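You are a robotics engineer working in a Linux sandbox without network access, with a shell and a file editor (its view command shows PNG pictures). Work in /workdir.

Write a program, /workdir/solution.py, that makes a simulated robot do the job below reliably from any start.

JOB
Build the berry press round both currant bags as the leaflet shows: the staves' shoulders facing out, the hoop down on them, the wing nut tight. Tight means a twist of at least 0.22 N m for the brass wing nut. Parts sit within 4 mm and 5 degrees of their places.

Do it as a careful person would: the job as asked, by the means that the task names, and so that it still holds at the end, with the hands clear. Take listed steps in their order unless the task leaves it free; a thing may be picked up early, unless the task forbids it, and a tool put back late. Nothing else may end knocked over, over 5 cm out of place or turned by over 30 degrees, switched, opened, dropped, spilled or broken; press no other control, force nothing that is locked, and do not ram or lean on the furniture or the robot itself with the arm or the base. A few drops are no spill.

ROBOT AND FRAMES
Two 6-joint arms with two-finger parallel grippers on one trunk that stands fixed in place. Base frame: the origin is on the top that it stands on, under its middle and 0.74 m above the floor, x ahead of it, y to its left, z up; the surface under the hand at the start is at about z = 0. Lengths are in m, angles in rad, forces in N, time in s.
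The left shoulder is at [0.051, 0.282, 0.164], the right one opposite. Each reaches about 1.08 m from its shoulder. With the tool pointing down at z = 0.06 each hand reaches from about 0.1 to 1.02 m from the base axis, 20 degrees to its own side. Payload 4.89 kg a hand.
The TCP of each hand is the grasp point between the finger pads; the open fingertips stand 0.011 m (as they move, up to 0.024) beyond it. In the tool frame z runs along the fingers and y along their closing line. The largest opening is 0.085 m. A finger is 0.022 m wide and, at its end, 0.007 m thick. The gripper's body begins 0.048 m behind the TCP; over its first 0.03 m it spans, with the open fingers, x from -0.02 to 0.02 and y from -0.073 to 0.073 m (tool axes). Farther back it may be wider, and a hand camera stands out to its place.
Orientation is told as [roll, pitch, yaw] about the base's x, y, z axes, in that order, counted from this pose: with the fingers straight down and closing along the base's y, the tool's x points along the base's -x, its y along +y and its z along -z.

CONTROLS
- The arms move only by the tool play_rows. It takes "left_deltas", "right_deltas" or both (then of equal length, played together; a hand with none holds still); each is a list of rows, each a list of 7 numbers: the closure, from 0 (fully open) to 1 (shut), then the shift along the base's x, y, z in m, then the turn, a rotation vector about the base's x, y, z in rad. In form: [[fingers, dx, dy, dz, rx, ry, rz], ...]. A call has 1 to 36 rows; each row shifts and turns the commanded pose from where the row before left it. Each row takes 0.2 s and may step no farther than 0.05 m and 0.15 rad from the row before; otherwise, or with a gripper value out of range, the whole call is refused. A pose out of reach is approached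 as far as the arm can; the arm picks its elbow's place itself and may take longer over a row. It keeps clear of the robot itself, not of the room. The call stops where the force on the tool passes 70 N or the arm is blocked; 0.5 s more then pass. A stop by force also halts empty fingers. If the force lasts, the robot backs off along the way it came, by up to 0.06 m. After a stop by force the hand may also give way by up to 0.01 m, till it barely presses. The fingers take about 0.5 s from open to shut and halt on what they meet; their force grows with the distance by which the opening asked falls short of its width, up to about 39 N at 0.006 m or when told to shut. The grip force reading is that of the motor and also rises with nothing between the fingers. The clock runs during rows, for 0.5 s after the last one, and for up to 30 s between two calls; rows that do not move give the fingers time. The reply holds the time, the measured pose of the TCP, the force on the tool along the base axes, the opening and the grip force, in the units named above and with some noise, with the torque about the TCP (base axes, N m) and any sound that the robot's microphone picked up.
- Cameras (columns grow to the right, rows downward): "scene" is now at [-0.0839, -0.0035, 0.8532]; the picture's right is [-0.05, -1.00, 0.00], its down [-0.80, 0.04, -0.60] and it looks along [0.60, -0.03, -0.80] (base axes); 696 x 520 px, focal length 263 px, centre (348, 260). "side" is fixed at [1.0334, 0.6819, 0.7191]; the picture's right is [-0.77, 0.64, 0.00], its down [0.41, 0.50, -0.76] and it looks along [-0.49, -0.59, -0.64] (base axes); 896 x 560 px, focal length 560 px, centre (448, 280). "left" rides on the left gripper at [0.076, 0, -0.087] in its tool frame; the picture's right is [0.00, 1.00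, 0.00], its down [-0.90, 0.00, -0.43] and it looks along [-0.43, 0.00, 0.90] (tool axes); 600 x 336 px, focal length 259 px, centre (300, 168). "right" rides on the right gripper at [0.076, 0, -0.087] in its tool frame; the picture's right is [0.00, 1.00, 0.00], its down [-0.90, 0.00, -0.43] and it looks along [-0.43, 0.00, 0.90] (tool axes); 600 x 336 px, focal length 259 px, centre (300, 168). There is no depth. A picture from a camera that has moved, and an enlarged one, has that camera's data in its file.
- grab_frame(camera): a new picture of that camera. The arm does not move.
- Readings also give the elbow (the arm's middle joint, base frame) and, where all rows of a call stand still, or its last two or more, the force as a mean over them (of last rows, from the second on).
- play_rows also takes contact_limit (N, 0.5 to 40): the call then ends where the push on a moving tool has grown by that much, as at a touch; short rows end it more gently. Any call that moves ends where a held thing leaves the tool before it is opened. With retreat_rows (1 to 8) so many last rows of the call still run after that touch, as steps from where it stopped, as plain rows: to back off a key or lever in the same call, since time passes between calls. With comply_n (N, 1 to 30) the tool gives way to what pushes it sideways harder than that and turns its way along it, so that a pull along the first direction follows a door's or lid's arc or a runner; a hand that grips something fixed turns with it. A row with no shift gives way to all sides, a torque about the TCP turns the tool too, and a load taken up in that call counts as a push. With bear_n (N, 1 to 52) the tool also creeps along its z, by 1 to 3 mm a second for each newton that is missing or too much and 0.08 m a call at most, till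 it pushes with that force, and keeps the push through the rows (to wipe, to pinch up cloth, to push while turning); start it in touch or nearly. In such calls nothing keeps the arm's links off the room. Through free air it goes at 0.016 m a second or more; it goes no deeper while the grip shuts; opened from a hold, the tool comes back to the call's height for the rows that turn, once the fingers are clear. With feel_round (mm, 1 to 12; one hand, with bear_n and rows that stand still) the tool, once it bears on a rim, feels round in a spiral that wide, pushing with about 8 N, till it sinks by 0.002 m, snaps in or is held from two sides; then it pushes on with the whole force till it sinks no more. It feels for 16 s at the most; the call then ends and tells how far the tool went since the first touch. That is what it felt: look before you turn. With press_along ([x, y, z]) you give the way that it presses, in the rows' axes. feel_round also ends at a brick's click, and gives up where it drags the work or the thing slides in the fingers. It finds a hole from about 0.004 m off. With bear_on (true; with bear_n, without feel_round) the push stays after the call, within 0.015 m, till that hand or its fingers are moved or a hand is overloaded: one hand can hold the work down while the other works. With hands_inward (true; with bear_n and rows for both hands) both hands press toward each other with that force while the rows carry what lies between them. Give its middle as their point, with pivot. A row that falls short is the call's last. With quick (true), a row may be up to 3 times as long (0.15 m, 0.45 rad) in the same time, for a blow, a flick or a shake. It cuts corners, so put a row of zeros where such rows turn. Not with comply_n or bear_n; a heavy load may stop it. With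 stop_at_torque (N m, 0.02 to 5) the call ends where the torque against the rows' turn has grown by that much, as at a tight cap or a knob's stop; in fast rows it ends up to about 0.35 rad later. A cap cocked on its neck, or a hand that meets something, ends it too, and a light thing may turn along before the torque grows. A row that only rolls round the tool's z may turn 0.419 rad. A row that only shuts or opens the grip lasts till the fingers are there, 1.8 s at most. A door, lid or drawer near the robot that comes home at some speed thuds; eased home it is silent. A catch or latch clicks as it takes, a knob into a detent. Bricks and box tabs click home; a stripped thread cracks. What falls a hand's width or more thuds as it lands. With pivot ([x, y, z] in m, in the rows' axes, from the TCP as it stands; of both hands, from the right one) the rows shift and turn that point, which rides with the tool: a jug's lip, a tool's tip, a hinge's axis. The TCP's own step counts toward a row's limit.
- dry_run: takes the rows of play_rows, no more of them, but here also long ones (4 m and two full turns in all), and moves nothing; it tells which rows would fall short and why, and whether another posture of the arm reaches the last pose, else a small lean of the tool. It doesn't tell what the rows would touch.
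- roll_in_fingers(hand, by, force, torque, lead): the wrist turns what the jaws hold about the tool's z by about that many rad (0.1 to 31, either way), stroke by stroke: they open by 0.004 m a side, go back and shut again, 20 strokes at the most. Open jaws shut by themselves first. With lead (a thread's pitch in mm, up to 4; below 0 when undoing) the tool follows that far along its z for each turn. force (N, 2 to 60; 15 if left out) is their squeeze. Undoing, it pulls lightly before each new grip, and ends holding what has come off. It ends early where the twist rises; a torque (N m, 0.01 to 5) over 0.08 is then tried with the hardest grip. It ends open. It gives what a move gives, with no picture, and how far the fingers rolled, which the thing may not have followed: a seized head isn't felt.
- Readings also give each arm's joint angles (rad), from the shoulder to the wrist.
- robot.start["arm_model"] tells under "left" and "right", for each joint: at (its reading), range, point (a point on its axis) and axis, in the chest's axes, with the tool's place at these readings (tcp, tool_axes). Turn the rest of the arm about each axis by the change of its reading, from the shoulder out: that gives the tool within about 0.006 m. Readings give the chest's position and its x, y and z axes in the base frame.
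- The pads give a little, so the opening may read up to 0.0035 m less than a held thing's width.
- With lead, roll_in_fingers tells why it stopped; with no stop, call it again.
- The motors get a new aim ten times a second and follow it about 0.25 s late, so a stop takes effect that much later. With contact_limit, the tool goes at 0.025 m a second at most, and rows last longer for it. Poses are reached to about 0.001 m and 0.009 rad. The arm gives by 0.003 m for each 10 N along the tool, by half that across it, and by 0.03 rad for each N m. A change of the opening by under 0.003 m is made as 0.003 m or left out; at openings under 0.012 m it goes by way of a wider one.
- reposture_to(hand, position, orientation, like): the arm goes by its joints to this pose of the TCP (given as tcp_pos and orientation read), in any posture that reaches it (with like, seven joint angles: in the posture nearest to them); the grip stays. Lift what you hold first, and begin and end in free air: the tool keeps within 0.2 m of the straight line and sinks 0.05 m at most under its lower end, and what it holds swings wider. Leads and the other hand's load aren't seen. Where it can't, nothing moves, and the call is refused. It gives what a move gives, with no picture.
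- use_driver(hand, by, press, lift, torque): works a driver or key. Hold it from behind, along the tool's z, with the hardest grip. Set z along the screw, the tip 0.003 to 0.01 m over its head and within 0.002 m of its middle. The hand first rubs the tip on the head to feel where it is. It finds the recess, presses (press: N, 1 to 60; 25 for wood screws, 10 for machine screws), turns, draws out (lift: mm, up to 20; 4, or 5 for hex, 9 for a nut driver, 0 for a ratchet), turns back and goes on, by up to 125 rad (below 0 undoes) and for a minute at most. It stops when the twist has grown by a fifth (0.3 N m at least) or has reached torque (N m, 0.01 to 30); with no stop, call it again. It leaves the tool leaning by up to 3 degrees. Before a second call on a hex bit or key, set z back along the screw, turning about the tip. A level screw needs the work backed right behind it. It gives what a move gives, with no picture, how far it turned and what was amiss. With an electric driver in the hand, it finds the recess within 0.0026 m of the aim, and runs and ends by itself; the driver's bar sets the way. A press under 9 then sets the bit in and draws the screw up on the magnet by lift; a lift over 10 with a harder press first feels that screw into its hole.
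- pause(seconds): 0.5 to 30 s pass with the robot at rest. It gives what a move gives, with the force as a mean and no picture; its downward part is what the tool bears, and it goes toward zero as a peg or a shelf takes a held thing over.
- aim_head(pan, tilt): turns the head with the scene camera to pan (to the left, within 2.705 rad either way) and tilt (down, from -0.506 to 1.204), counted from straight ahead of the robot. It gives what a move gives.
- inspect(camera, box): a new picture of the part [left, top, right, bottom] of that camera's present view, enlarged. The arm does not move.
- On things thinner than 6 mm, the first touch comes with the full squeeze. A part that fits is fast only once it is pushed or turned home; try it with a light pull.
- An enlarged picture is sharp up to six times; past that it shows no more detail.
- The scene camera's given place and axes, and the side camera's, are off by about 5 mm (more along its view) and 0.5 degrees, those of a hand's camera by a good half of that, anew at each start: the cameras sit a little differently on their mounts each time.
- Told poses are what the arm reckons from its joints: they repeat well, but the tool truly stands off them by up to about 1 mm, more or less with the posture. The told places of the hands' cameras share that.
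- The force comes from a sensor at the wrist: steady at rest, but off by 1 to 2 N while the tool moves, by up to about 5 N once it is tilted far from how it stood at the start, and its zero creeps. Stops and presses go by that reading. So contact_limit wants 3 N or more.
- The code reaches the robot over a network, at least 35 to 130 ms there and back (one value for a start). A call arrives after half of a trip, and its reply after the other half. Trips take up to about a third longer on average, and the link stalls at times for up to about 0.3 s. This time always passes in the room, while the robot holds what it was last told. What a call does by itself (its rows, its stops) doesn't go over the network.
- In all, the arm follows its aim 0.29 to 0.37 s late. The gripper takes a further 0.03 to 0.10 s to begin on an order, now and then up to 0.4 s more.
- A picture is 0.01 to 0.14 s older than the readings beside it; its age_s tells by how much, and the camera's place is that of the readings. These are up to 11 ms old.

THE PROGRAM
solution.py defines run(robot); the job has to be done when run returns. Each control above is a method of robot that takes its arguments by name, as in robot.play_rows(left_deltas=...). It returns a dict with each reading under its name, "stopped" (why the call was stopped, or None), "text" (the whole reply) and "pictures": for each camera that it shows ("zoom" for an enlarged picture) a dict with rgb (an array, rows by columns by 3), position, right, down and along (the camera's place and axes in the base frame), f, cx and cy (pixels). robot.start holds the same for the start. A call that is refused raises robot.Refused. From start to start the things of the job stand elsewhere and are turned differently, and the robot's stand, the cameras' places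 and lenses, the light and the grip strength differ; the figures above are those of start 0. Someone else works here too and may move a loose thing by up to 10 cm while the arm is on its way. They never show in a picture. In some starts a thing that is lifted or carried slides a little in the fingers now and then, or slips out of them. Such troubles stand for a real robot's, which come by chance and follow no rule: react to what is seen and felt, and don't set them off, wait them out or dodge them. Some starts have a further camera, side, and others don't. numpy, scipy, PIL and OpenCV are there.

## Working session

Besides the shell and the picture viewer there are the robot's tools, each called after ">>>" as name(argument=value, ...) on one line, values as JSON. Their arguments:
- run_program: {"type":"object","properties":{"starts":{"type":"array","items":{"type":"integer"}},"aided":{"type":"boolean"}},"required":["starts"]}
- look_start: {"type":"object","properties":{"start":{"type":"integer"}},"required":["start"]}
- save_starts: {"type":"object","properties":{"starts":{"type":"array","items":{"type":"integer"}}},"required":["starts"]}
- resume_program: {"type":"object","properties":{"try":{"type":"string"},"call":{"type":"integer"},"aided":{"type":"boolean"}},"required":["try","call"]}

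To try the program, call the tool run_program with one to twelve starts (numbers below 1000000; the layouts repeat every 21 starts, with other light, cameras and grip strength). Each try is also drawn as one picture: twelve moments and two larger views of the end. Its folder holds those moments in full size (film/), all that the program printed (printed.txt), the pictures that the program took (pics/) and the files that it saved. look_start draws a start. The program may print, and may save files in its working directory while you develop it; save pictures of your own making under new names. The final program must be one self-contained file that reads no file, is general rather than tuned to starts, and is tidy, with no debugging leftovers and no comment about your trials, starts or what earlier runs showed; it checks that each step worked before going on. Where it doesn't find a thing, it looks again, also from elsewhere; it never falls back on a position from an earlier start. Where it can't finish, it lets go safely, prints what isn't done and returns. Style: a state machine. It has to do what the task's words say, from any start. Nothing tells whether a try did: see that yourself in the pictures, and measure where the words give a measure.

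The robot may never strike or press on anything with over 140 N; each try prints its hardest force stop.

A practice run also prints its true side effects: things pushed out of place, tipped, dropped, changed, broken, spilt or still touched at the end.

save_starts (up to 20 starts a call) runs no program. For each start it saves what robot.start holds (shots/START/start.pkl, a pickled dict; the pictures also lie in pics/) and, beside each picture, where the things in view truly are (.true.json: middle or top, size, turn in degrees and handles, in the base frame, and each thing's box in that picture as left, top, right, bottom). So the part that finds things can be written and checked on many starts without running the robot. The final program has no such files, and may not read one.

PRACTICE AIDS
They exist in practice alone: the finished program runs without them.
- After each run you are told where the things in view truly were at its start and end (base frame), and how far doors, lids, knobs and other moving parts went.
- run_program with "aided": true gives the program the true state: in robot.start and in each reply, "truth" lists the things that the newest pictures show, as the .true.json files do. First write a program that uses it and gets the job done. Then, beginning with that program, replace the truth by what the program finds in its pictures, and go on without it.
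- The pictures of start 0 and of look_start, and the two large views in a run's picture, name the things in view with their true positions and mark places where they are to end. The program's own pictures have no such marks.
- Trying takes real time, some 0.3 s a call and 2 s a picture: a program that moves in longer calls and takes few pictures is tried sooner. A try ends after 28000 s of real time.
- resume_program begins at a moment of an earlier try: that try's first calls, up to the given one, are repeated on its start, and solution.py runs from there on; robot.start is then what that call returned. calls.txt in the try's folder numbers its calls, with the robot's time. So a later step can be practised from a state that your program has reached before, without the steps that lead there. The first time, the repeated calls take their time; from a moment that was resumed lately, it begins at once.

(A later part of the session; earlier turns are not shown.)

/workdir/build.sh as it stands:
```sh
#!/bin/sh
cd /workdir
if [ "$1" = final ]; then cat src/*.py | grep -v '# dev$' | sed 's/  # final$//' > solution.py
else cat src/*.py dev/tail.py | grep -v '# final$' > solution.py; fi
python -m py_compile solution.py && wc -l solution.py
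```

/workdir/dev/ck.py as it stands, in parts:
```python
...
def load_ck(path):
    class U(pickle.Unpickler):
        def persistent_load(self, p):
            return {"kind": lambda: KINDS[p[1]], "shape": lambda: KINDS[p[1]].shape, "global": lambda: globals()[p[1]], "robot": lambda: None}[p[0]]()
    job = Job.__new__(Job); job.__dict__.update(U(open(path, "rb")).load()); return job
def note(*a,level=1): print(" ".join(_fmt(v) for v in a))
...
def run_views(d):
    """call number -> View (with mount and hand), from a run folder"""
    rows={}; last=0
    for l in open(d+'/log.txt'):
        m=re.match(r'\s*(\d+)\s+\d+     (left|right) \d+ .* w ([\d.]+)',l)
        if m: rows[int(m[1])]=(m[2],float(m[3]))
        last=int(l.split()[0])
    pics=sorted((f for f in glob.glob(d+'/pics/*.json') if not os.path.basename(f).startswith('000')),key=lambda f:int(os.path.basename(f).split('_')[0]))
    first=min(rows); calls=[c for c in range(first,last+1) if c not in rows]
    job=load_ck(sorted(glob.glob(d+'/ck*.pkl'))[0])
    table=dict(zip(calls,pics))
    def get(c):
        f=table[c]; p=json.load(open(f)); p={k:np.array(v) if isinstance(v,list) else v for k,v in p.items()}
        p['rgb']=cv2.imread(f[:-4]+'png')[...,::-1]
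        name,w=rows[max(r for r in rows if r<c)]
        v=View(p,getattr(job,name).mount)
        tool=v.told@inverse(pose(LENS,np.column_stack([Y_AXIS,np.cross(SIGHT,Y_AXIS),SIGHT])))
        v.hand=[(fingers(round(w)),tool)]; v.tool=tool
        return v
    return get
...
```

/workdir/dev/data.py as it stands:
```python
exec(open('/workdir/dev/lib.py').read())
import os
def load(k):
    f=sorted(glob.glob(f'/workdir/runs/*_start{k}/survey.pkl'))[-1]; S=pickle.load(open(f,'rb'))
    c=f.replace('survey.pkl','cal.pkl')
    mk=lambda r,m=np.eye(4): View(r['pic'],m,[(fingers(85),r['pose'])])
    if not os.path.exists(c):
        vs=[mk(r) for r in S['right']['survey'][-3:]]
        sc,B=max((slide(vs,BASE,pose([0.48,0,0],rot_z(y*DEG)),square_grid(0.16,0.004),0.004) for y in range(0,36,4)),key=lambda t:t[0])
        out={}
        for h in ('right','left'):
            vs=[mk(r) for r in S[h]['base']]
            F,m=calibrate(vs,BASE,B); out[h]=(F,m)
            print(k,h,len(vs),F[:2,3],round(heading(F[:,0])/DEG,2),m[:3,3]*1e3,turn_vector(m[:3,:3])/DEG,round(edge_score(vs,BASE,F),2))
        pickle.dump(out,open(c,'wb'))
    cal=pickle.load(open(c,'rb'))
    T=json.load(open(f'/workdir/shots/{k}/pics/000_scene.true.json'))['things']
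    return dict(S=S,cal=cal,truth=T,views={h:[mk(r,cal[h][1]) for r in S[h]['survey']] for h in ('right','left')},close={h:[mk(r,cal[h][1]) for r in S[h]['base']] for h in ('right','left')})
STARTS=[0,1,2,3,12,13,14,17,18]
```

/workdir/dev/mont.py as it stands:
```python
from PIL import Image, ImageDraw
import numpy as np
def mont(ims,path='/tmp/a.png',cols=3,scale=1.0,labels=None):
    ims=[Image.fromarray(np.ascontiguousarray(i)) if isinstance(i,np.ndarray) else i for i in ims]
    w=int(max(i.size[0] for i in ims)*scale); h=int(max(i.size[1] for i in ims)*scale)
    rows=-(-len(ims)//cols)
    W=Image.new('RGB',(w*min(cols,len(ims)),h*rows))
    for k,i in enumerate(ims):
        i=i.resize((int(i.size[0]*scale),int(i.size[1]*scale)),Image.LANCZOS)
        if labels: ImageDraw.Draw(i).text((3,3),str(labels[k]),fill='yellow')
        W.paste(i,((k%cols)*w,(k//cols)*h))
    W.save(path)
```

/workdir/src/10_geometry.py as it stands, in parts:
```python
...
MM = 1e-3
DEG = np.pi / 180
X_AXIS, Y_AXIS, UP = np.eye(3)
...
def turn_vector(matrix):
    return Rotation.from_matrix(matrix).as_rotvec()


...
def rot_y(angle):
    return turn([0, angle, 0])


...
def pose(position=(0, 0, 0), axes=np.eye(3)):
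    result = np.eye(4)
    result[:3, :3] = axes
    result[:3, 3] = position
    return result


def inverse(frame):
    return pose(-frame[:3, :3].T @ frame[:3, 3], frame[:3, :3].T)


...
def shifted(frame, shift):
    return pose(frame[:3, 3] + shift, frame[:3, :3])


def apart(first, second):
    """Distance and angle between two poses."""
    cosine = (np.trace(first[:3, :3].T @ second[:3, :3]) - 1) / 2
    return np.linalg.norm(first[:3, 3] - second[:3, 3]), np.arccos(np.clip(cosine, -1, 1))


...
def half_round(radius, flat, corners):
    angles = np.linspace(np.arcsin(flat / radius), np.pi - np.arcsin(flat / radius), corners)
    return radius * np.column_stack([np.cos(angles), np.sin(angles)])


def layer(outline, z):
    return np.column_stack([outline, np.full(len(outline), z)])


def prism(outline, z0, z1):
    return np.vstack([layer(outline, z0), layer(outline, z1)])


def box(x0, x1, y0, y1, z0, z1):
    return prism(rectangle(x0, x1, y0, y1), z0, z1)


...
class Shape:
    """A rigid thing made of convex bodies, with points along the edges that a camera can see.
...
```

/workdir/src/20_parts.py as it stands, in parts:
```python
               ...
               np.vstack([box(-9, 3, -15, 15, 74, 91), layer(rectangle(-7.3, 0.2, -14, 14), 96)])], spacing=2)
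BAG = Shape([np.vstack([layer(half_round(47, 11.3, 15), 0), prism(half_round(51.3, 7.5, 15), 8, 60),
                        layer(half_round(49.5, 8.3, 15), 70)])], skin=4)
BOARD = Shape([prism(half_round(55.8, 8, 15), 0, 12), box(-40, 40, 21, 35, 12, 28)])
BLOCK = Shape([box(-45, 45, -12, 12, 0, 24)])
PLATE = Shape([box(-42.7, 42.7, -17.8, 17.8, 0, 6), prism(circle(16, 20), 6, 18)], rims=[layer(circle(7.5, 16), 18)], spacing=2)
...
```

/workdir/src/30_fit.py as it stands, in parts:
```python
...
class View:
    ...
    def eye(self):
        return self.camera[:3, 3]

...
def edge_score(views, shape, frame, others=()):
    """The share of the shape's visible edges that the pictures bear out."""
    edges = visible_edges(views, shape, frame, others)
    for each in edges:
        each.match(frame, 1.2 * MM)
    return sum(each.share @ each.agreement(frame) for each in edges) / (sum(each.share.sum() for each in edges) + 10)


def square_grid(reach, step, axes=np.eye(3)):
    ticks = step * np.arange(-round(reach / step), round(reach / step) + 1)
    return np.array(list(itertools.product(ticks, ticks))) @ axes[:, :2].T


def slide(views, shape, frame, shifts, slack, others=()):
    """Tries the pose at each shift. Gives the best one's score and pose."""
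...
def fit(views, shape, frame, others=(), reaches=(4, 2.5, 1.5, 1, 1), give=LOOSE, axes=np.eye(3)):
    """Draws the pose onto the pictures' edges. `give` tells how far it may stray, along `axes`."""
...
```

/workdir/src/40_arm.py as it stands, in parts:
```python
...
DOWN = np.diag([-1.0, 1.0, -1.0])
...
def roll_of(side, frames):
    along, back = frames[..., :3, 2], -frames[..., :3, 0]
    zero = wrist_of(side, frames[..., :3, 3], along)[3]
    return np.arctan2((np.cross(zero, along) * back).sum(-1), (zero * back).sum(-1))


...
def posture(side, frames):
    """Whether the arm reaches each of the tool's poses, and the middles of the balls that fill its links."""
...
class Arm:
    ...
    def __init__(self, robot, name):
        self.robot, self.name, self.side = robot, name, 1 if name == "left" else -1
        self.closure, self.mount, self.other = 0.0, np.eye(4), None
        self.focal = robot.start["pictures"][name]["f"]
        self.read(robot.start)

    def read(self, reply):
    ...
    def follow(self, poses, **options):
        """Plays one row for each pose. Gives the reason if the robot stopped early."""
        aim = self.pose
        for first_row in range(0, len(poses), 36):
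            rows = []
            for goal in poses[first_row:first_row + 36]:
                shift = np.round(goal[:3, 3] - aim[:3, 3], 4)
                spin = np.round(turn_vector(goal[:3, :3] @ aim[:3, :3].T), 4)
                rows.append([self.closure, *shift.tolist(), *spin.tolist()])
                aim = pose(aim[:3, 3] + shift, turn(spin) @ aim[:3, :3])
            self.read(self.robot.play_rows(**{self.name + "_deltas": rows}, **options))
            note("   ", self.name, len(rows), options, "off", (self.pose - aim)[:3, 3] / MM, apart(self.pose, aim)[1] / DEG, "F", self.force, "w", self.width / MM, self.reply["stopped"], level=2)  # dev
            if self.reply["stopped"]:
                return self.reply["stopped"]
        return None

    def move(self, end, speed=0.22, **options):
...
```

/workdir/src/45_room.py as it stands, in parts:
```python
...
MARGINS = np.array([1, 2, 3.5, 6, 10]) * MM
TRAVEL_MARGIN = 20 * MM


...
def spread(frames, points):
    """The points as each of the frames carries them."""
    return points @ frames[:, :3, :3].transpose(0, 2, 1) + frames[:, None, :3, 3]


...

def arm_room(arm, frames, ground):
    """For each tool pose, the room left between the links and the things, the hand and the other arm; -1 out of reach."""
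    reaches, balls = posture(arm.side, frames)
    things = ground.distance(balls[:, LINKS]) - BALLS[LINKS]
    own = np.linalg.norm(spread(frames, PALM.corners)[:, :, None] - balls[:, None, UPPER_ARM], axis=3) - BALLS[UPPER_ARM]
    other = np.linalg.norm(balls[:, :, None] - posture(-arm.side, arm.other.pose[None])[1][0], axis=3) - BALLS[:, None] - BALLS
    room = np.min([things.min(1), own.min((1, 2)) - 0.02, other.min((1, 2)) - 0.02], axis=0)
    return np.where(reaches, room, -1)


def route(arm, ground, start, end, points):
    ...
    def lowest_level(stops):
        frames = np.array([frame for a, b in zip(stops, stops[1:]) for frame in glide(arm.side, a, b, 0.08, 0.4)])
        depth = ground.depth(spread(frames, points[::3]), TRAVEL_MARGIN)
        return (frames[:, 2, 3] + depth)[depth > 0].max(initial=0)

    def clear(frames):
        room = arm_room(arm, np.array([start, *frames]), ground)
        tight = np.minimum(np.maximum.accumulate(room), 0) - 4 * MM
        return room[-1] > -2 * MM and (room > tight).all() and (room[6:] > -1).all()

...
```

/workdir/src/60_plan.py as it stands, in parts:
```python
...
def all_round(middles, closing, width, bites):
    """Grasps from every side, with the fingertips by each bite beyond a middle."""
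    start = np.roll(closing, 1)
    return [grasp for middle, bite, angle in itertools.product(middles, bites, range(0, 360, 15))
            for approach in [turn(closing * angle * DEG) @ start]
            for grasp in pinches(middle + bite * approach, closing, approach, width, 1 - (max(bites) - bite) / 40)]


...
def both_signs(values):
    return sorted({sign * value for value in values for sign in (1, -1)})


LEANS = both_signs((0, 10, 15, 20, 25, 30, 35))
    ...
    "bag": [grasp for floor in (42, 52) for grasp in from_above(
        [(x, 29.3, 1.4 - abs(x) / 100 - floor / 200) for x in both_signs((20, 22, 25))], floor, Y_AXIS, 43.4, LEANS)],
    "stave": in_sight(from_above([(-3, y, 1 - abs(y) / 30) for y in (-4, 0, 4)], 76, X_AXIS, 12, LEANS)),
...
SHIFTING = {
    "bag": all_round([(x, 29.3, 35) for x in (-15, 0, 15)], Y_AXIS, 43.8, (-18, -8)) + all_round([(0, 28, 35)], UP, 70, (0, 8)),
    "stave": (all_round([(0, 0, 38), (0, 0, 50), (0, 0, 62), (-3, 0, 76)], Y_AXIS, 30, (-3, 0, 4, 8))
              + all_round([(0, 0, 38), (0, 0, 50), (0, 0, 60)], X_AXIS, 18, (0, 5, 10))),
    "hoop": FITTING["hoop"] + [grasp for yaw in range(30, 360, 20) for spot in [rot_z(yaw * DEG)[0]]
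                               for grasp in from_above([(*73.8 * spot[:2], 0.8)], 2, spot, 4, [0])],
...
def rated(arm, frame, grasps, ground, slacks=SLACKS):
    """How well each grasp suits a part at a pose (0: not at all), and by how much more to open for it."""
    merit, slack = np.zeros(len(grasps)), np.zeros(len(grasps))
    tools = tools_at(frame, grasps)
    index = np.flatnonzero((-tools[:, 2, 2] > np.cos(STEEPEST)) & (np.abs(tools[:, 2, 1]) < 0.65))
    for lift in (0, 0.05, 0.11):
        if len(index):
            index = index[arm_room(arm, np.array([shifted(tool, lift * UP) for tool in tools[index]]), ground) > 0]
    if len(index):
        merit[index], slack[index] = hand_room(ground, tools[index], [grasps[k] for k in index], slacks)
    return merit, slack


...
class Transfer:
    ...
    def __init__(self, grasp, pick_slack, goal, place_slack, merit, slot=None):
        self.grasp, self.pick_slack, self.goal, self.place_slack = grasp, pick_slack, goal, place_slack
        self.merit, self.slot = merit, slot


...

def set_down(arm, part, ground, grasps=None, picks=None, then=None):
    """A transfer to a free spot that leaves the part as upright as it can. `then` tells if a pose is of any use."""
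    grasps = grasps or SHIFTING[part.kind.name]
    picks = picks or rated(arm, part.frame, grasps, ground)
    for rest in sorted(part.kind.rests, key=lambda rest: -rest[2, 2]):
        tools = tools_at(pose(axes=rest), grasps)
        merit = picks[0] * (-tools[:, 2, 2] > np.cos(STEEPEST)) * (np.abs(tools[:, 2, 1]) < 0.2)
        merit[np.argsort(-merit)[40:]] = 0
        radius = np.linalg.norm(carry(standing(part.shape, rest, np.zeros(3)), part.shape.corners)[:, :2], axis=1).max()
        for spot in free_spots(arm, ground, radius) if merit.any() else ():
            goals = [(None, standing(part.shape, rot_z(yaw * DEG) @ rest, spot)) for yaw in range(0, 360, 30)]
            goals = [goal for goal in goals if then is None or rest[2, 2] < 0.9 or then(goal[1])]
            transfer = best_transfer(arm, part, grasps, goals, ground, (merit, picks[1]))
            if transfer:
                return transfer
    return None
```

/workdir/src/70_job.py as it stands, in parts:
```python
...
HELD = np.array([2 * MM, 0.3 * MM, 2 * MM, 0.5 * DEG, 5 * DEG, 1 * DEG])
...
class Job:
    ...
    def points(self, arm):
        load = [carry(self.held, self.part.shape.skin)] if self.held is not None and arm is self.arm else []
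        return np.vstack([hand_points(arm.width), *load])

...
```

View /workdir/start0/pics/000_side.png

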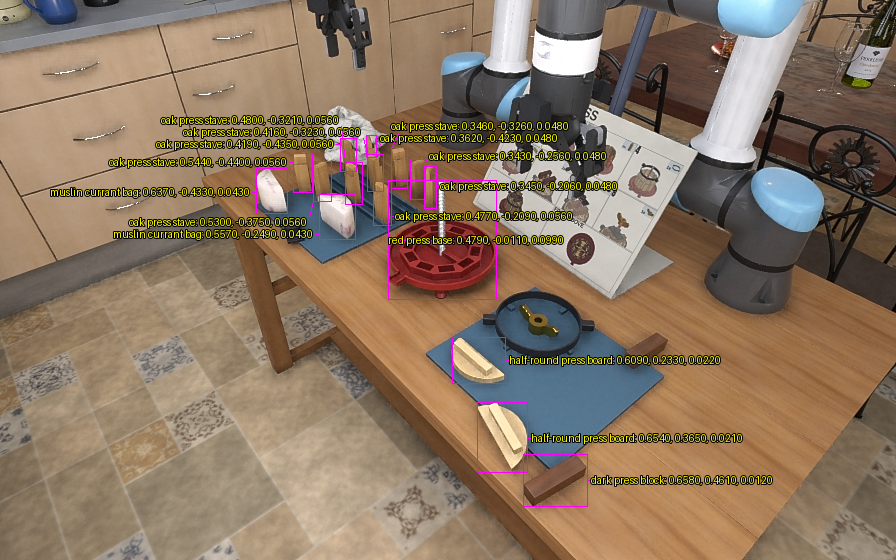

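```bash
cd /workdir; python - <<'E'
import re
p='src/20_parts.py'; s=open(p).read()
s=s.replace('''BAG = Shape([np.vstack([layer(half_round(47, 11.3, 15), 0), prism(half_round(51.3, 7.5, 15), 8, 60),
                        layer(half_round(49.5, 8.3, 15), 70)])], skin=4)
BOARD = Shape([prism(half_round(55.8, 8, 15), 0, 12), box(-40, 40, 21, 35, 12, 28)])
BLOCK = Shape([box(-45, 45, -12, 12, 0, 24)])''','''BAG = Shape([np.vstack([layer(half_round(48.4, 7.8, 11), 0), prism(half_round(50.9, 7.2, 11), 12, 54),
                        layer(half_round(49.5, 8.35, 11), 67)])], plain=[prism(half_round(44, 13, 11), 60, 69)], skin=4)
BOARD = Shape([prism(half_round(55.8, 8, 15), 0, 11.9), box(-39.7, 39.7, 21.1, 34.8, 11.9, 27.7)])
BLOCK = Shape([box(-44.8, 44.8, -11.8, 11.8, 0, 23.8)])''')
open(p,'w').write(s)
p='src/60_plan.py'; s=open(p).read()
s=s.replace("[(x, 29.3, 1.4 - abs(x) / 100 - floor / 200) for x in both_signs((20, 22, 25))], floor, Y_AXIS, 43.4, LEANS)]","[(x, 28.5, 1.4 - abs(x) / 100 - floor / 200) for x in both_signs((20, 22, 25))], floor, Y_AXIS, 42.8, LEANS)]")
s=s.replace("all_round([(x, 29.3, 35) for x in (-15, 0, 15)], Y_AXIS, 43.8, (-18, -8))","all_round([(x, 29, 35) for x in (-15, 0, 15)], Y_AXIS, 43.6, (-18, -8))")
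open(p,'w').write(s)
E
./build.sh; cat > dev/heldtest.py <<'E'
exec(open('/workdir/dev/ck.py').read())
d='/workdir/runs/014_start0'; get=run_views(d)
import time
FIRM = np.array([1 * MM, 0.3 * MM, 1 * MM, 0.3 * DEG, 0.7 * DEG, 0.5 * DEG])
cks=sorted(glob.glob(d+'/ck*.pkl'))
lines=[l for l in open(d+'/log.txt')]
held=[int(l.split()[0]) for l in lines if 'in hand' in l]
grips=[int(l.split()[0]) for l in lines if 'gripped' in l]
for k,c in enumerate(held):
    job=load_ck(cks[k+1]); part=job.part; g=job.transfer.grasp
    v=get(c); axes=v.tool[:3,:3]; exp=v.tool@inverse(g.frame)
    def fitted(f,give,r):
        f=fit([v],part.shape,f,reaches=r,give=give,axes=axes); return edge_score([v],part.shape,f),f
    t=time.time()
    kept=fitted(exp,FIRM,(2,1.5,1,0.7))
    shifts=square_grid(15*MM,MM,axes[:,[0,2]])
    sw=[v.tool@pose([0,0,.012])@pose(axes=rot_y(a*DEG))@pose([0,0,-.012])@inverse(g.frame) for a in range(-32,33,2)]
    sl=sorted((slide([v],part.shape,f,shifts,0.6*MM) for f in sw),key=first,reverse=True)[:3]
    best=max((fitted(f,HELD,(1.5,1,0.7)) for _,f in sl),key=first)
    def dd(f):
        h=inverse(v.tool)@f@g.frame; return np.r_[h[:3,3]/MM,turn_vector(h[:3,:3])/DEG].round(1)
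    note(c,part.kind.name,edge_score([v],part.shape,exp),'kept',kept[0],dd(kept[1]),'wide',best[0],dd(best[1]),time.time()-t)
E
python dev/heldtest.py
```

```text
1714 solution.py
107 bag 0.329 kept 0.383 [-0.4 0.5 0.3 0.2 0 -0.1] wide 0.381 [19 0.3 9.3 0.3 -18.4 -0.3] 0.196
130 bag 0.45 kept 0.738 [1.5 -0.9 -1.5 -0.4 -0.1 0.2] wide 0.812 [0.8 -1.1 -1.4 -0.8 2.2 -0.2] 0.196
152 bag 0.277 kept 0.778 [0.6 1.4 -2.3 0.4 0.2 -0.3] wide 0.763 [0.1 1.1 -2.8 0.8 1.5 0.4] 0.19
174 bag 0.297 kept 0.494 [-0.3 0.7 1.2 0.2 0.1 -0.1] wide 0.623 [-1.7 0.6 -4.3 0.4 7 0.1] 0.197
195 bag 0.39 kept 0.497 [-0.6 0.3 0.7 0.1 0.1 -0] wide 0.627 [8.5 0.3 -13 0.2 -16 0.1] 0.177
217 stave 0.701 kept 0.875 [-1 0.2 -0.2 0.1 -0.1 0.1] wide 0.88 [-1.3 0.2 0.2 0.2 0.1 0.3] 0.191
238 stave 0.8 kept 0.87 [-0.3 0.1 0.1 -0 -0 0.3] wide 0.869 [-0.2 0.1 0.1 0 -0.1 0.4] 0.207
260 stave 0.649 kept 0.816 [-0.3 0.3 -0.4 -0 0.1 0.2] wide 0.821 [-0.8 0.2 -0 -0 0.3 0.2] 0.199
282 stave 0.785 kept 0.856 [-0.5 0.1 0.6 0.1 0 0.3] wide 0.866 [-1.4 0.1 1.7 0.1 0.4 0.4] 0.196
304 stave 0.685 kept 0.857 [0 0.1 0.7 -0.1 0.1 0.4] wide 0.858 [-0.6 0 1.6 -0.1 0.5 0.5] 0.202
325 stave 0.763 kept 0.868 [-0.4 0.1 0.4 -0.1 0.3 0.3] wide 0.869 [-1.2 0.1 1.3 -0.1 0.7 0.5] 0.185
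347 stave 0.726 kept 0.856 [-1 0.1 0.9 0 0.1 0.4] wide 0.869 [-1.8 0.1 1.9 0.1 0.6 0.6] 0.195
368 stave 0.777 kept 0.843 [-0.7 0.2 0.3 0.3 0.4 0] wide 0.838 [-1.4 0.3 1.3 0.4 0.8 0.2] 0.206
390 stave 0.718 kept 0.889 [-0.3 0.4 0.3 0.2 -0.3 -0.1] wide 0.89 [-0.4 0.4 0.4 0.2 -0.4 -0.1] 0.209
411 stave 0.813 kept 0.875 [-0.6 0.1 0.8 0.1 0.1 0.1] wide 0.879 [-1.2 0.2 1.6 0.2 0.4 0.3] 0.217
433 hoop 0.419 kept 0.901 [-1.4 0.5 0.6 -0.3 -0.4 -0.1] wide 0.9 [-1.4 0.4 0.6 -0.5 -0.5 -0.2] 0.344
455 board 0.562 kept 0.766 [-0.7 0.3 0.4 -0 -0.2 0.2] wide 0.855 [-2.6 0.3 -0.3 -0.1 0.3 0.3] 0.214
476 board 0.497 kept 0.844 [0.8 0.4 -0.2 -0 0.2 0.3] wide 0.847 [0.8 0.3 -0.4 -0 0.3 0.4] 0.207
497 block 0.61 kept 0.74 [-0.5 -0 -0.8 -0 0.1 0.1] wide 0.768 [-0.6 -0.1 -1 -0 1.1 0.2] 0.236
519 block 0.762 kept 0.827 [-0.3 0.2 0.3 -0 -0.6 0.2] wide 0.844 [-0.2 0.2 0.3 -0 -1.5 0.3] 0.228
542 plate 0.648 kept 0.843 [-1.1 0.2 0.7 0 0.3 0] wide 0.844 [-1.1 0.2 0.9 0 0.2 0] 0.215
```

```bash
cd /workdir; cat > /tmp/t.py <<'E'
exec(open('/workdir/dev/ck.py').read())
d='/workdir/runs/014_start0'
ims=[cv2.imread(f'{d}/o{c:04d}_held.jpg') for c in (107,130,174,195)]
cv2.imwrite('/tmp/m.png',np.vstack([np.hstack(ims[:2]),np.hstack(ims[2:])]))
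E
python /tmp/t.py
```

```text
(no output)
```

View /tmp/m.png

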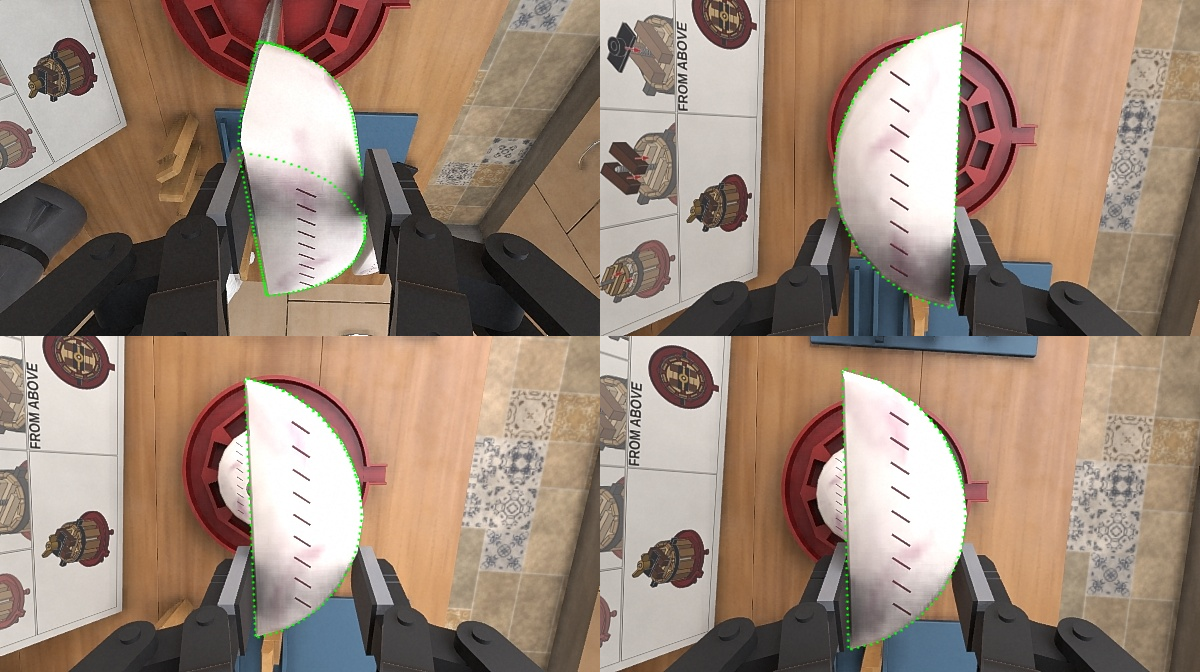

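```bash
cd /workdir; python - <<'E'
p='src/40_arm.py'; s=open(p).read()
s=s.replace('''            self.read(self.robot.play_rows(**{self.name + "_deltas": rows}, **options))
            note("   ", self.name, len(rows), options, "off", (self.pose - aim)[:3, 3] / MM, apart(self.pose, aim)[1] / DEG, "F", self.force, "w", self.width / MM, self.reply["stopped"], level=2)  # dev
            if self.reply["stopped"]:
                return self.reply["stopped"]
        return None
''','''            if self.play(rows, **options):
                return self.reply["stopped"]
        return None

    def play(self, rows, **options):
        self.read(self.robot.play_rows(**{self.name + "_deltas": rows}, **options))
        note("   ", self.name, len(rows), options, "at", self.pose[:3, 3] / MM, "roll", self.roll, "F", self.force, "T", self.torque, "w", self.width / MM, self.reply["stopped"], level=2)  # dev
        return self.reply["stopped"]

    @property
    def roll(self):
        return roll_of(self.side, self.pose)

    def roll_to(self, roll, step, **options):
        """Turns the tool about its own z, by `step` a row at the most."""
        angle = self.roll - roll
        count = min(int(abs(angle) / step) + 1, 36)
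        spin = np.round(self.pose[:3, 2] * np.clip(angle / count, -step, step), 4)
        return self.play([[self.closure, 0, 0, 0, *spin.tolist()]] * count, **options)
''')
s=s.replace('''        self.closure, self.mount, self.other = 0.0, np.eye(4), None
''','''        self.closure, self.mount, self.other = 0.0, np.eye(4), None
        self.parking, self.waiting = pose([0.34, 0.56 * self.side, 0.48], DOWN), pose([0.40, 0.26 * self.side, 0.42], DOWN)
''')
open(p,'w').write(s)

p='src/45_room.py'; s=open(p).read()
s=s.replace('''def arm_room(arm, frames, ground):
    """For each tool pose, the room left between the links and the things, the hand and the other arm; -1 out of reach."""''','''def arm_room(arm, frames, ground, other_tool):
    """For each tool pose, the room left between the links and the things, the hand and the other arm; -1 out of reach."""''')
s=s.replace("posture(-arm.side, arm.other.pose[None])","posture(-arm.side, other_tool[None])")
s=s.replace("room = arm_room(arm, np.array([start, *frames]), ground)","room = arm_room(arm, np.array([start, *frames]), ground, arm.other.pose)")
s=s.replace('''        return (frames[:, 2, 3] + depth)[depth > 0].max(initial=0)
''','''        if apart(start, end)[0] > 0.1:
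            depth = np.maximum(depth, TRAVEL_FLOOR - spread(frames, points[::3])[..., 2].min(1))
        return (frames[:, 2, 3] + depth)[depth > 0].max(initial=0)
''').replace("if apart(start, end)[0] > 0.1:","if np.linalg.norm((end - start)[:2, 3]) > 0.08:")
s=s.replace("TRAVEL_MARGIN = 20 * MM\n","TRAVEL_MARGIN, TRAVEL_FLOOR = 20 * MM, 120 * MM\n")
open(p,'w').write(s)

p='src/60_plan.py'; s=open(p).read()
s=s.replace('''            index = index[arm_room(arm, np.array([shifted(tool, lift * UP) for tool in tools[index]]), ground) > 0]''','''            lifted = np.array([shifted(tool, lift * UP) for tool in tools[index]])
            index = index[arm_room(arm, lifted, ground, arm.other.parking) > 0]''')
s=s.replace('''        self.merit, self.slot = merit, slot
''','''        self.merit, self.slot, self.tries = merit, slot, 0
''')
s=s.replace('''def set_down(arm, part, ground, grasps=None, picks=None, then=None):
    """A transfer to a free spot that leaves the part as upright as it can. `then` tells if a pose is of any use."""
    grasps = grasps or SHIFTING[part.kind.name]
''','''def set_down(arm, part, grasps, ground, picks=None):
    """A transfer to a free spot that leaves the part as upright as it can, or None."""
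''')
s=s.replace('''            goals = [goal for goal in goals if then is None or rest[2, 2] < 0.9 or then(goal[1])]
''','')
open(p,'w').write(s)
E
grep -n "twins" src/*.py | head -20; cat dev/plantest.py
```

```text
src/50_find.py:46:    """One kind of part. `rests` are the ways it can lie, the usual ones first; `twins` are turns that leave it the same."""
src/50_find.py:48:    def __init__(self, name, shape, colour, count, usual, unusual=(), twins=(), tilts=(), step=10):
src/50_find.py:50:        self.usual, self.rests, self.twins = list(usual), [*usual, *unusual], [np.eye(3), *twins]
src/50_find.py:70:    Kind("hoop", HOOP, "iron", 1, [UPRIGHT], twins=[HALF_TURN], step=6),
src/50_find.py:72:    Kind("block", BLOCK, "walnut", 2, [UPRIGHT], [rot_y(np.pi / 2)], twins=[HALF_TURN], tilts=(11, 21)),
src/50_find.py:73:    Kind("plate", PLATE, "iron", 1, [UPRIGHT], [rot_x(np.pi / 2), rot_x(np.pi)], twins=[HALF_TURN], tilts=(11, 21)),
src/50_find.py:74:    Kind("nut", NUT, "brass", 1, [UPRIGHT], [rot_x(np.pi / 2), rot_x(np.pi)], twins=[HALF_TURN]))}
src/70_job.py:75:        return [(slot, self.base.frame @ AIMS[kind.name][slot] @ pose(axes=twin)) for slot in slots for twin in kind.twins]
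src/70_job.py:80:        angle = min(apart(part.frame, place @ pose(axes=twin))[1] for twin in part.kind.twins)
exec(open('/workdir/dev/data.py').read())
class FA:
    def __init__(s,side): s.side=side; s.pose=pose([0.34,0.56*side,0.48],DOWN)
L,R=FA(1),FA(-1); L.other,R.other=R,L
SL={'bag':[pose([0,0,31*MM],a)@pose([0,1.5*MM,0]) for a in (UPRIGHT,HALF_TURN)],
'stave':[pose(axes=rot_z(k*36*DEG))@pose([67*MM,0,31*MM]) for k in range(10)],
'hoop':[pose([0,0,.105])],'board':[pose([0,0,.101],a) for a in (UPRIGHT,HALF_TURN)],
'block':[pose([x,0,.129],rot_z(np.pi/2)) for x in (-.025,.025)],'plate':[pose([0,0,.153])],'nut':[pose([0,0,.197])]}
for k in [int(a) for a in sys.argv[1:]]:
    F=pickle.load(open(f'/workdir/dev/found{k}.pkl','rb'))
    fixed=[Thing(LEAFLET,F[0][1]),Thing(BASE,F[1][1]),Thing(RACK,F[2][1]),Thing(BEHIND,np.eye(4))]
    B=F[1][1]; B=B@pose(axes=rot_z(36*DEG*round((90-heading(B[:,0])/DEG)/36))); fixed[1].frame=B
    loose=[Part(KINDS[n],f) for n,f in F if n]; built=[]
    print('start',k)
    for n in KINDS:
        arm=R if n in('bag','stave','plate') else L
        slots=list(range(len(SL[n])))
        while slots:
            t=time.time(); res=[]
            for p in loose:
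                if p.kind.name!=n: continue
                g=Ground(fixed+built+[q for q in loose if q is not p])
                tr=best_transfer(arm,p,FITTING[n],[(s,B@SL[n][s]@pose(axes=tw)) for s in slots[:2] for tw in p.kind.twins],g)
                if tr: res.append((tr.merit,p,tr))
                if tr and tr.merit>0.45: break
            if not res:
                for p in loose:
                    if p.kind.name!=n: continue
                    g=Ground(fixed+built+[q for q in loose if q is not p])
                    tr=set_down(arm,p,g)
                    if tr: print('  ',n,'regrasp',round(tr.merit,2),tr.goal[:3,3],round(time.time()-t,1)); p.frame=tr.goal; break
                else: print('   STUCK',n); break
                p.n=getattr(p,'n',0)+1
                if p.n>2: print('LOOP'); break
                continue
            m,p,tr=max(res,key=first)
            T=tr.goal@tr.grasp.frame
            print('  ',n,tr.slot,round(m,2),'lean',round(np.arccos(-T[2,2])/DEG),'cam',('up' if T[2,0]>0.01 else 'low'),tr.pick_slack,tr.place_slack,round(time.time()-t,1))
            slots.remove(tr.slot); loose.remove(p); p.frame=tr.goal; built.append(p)
```

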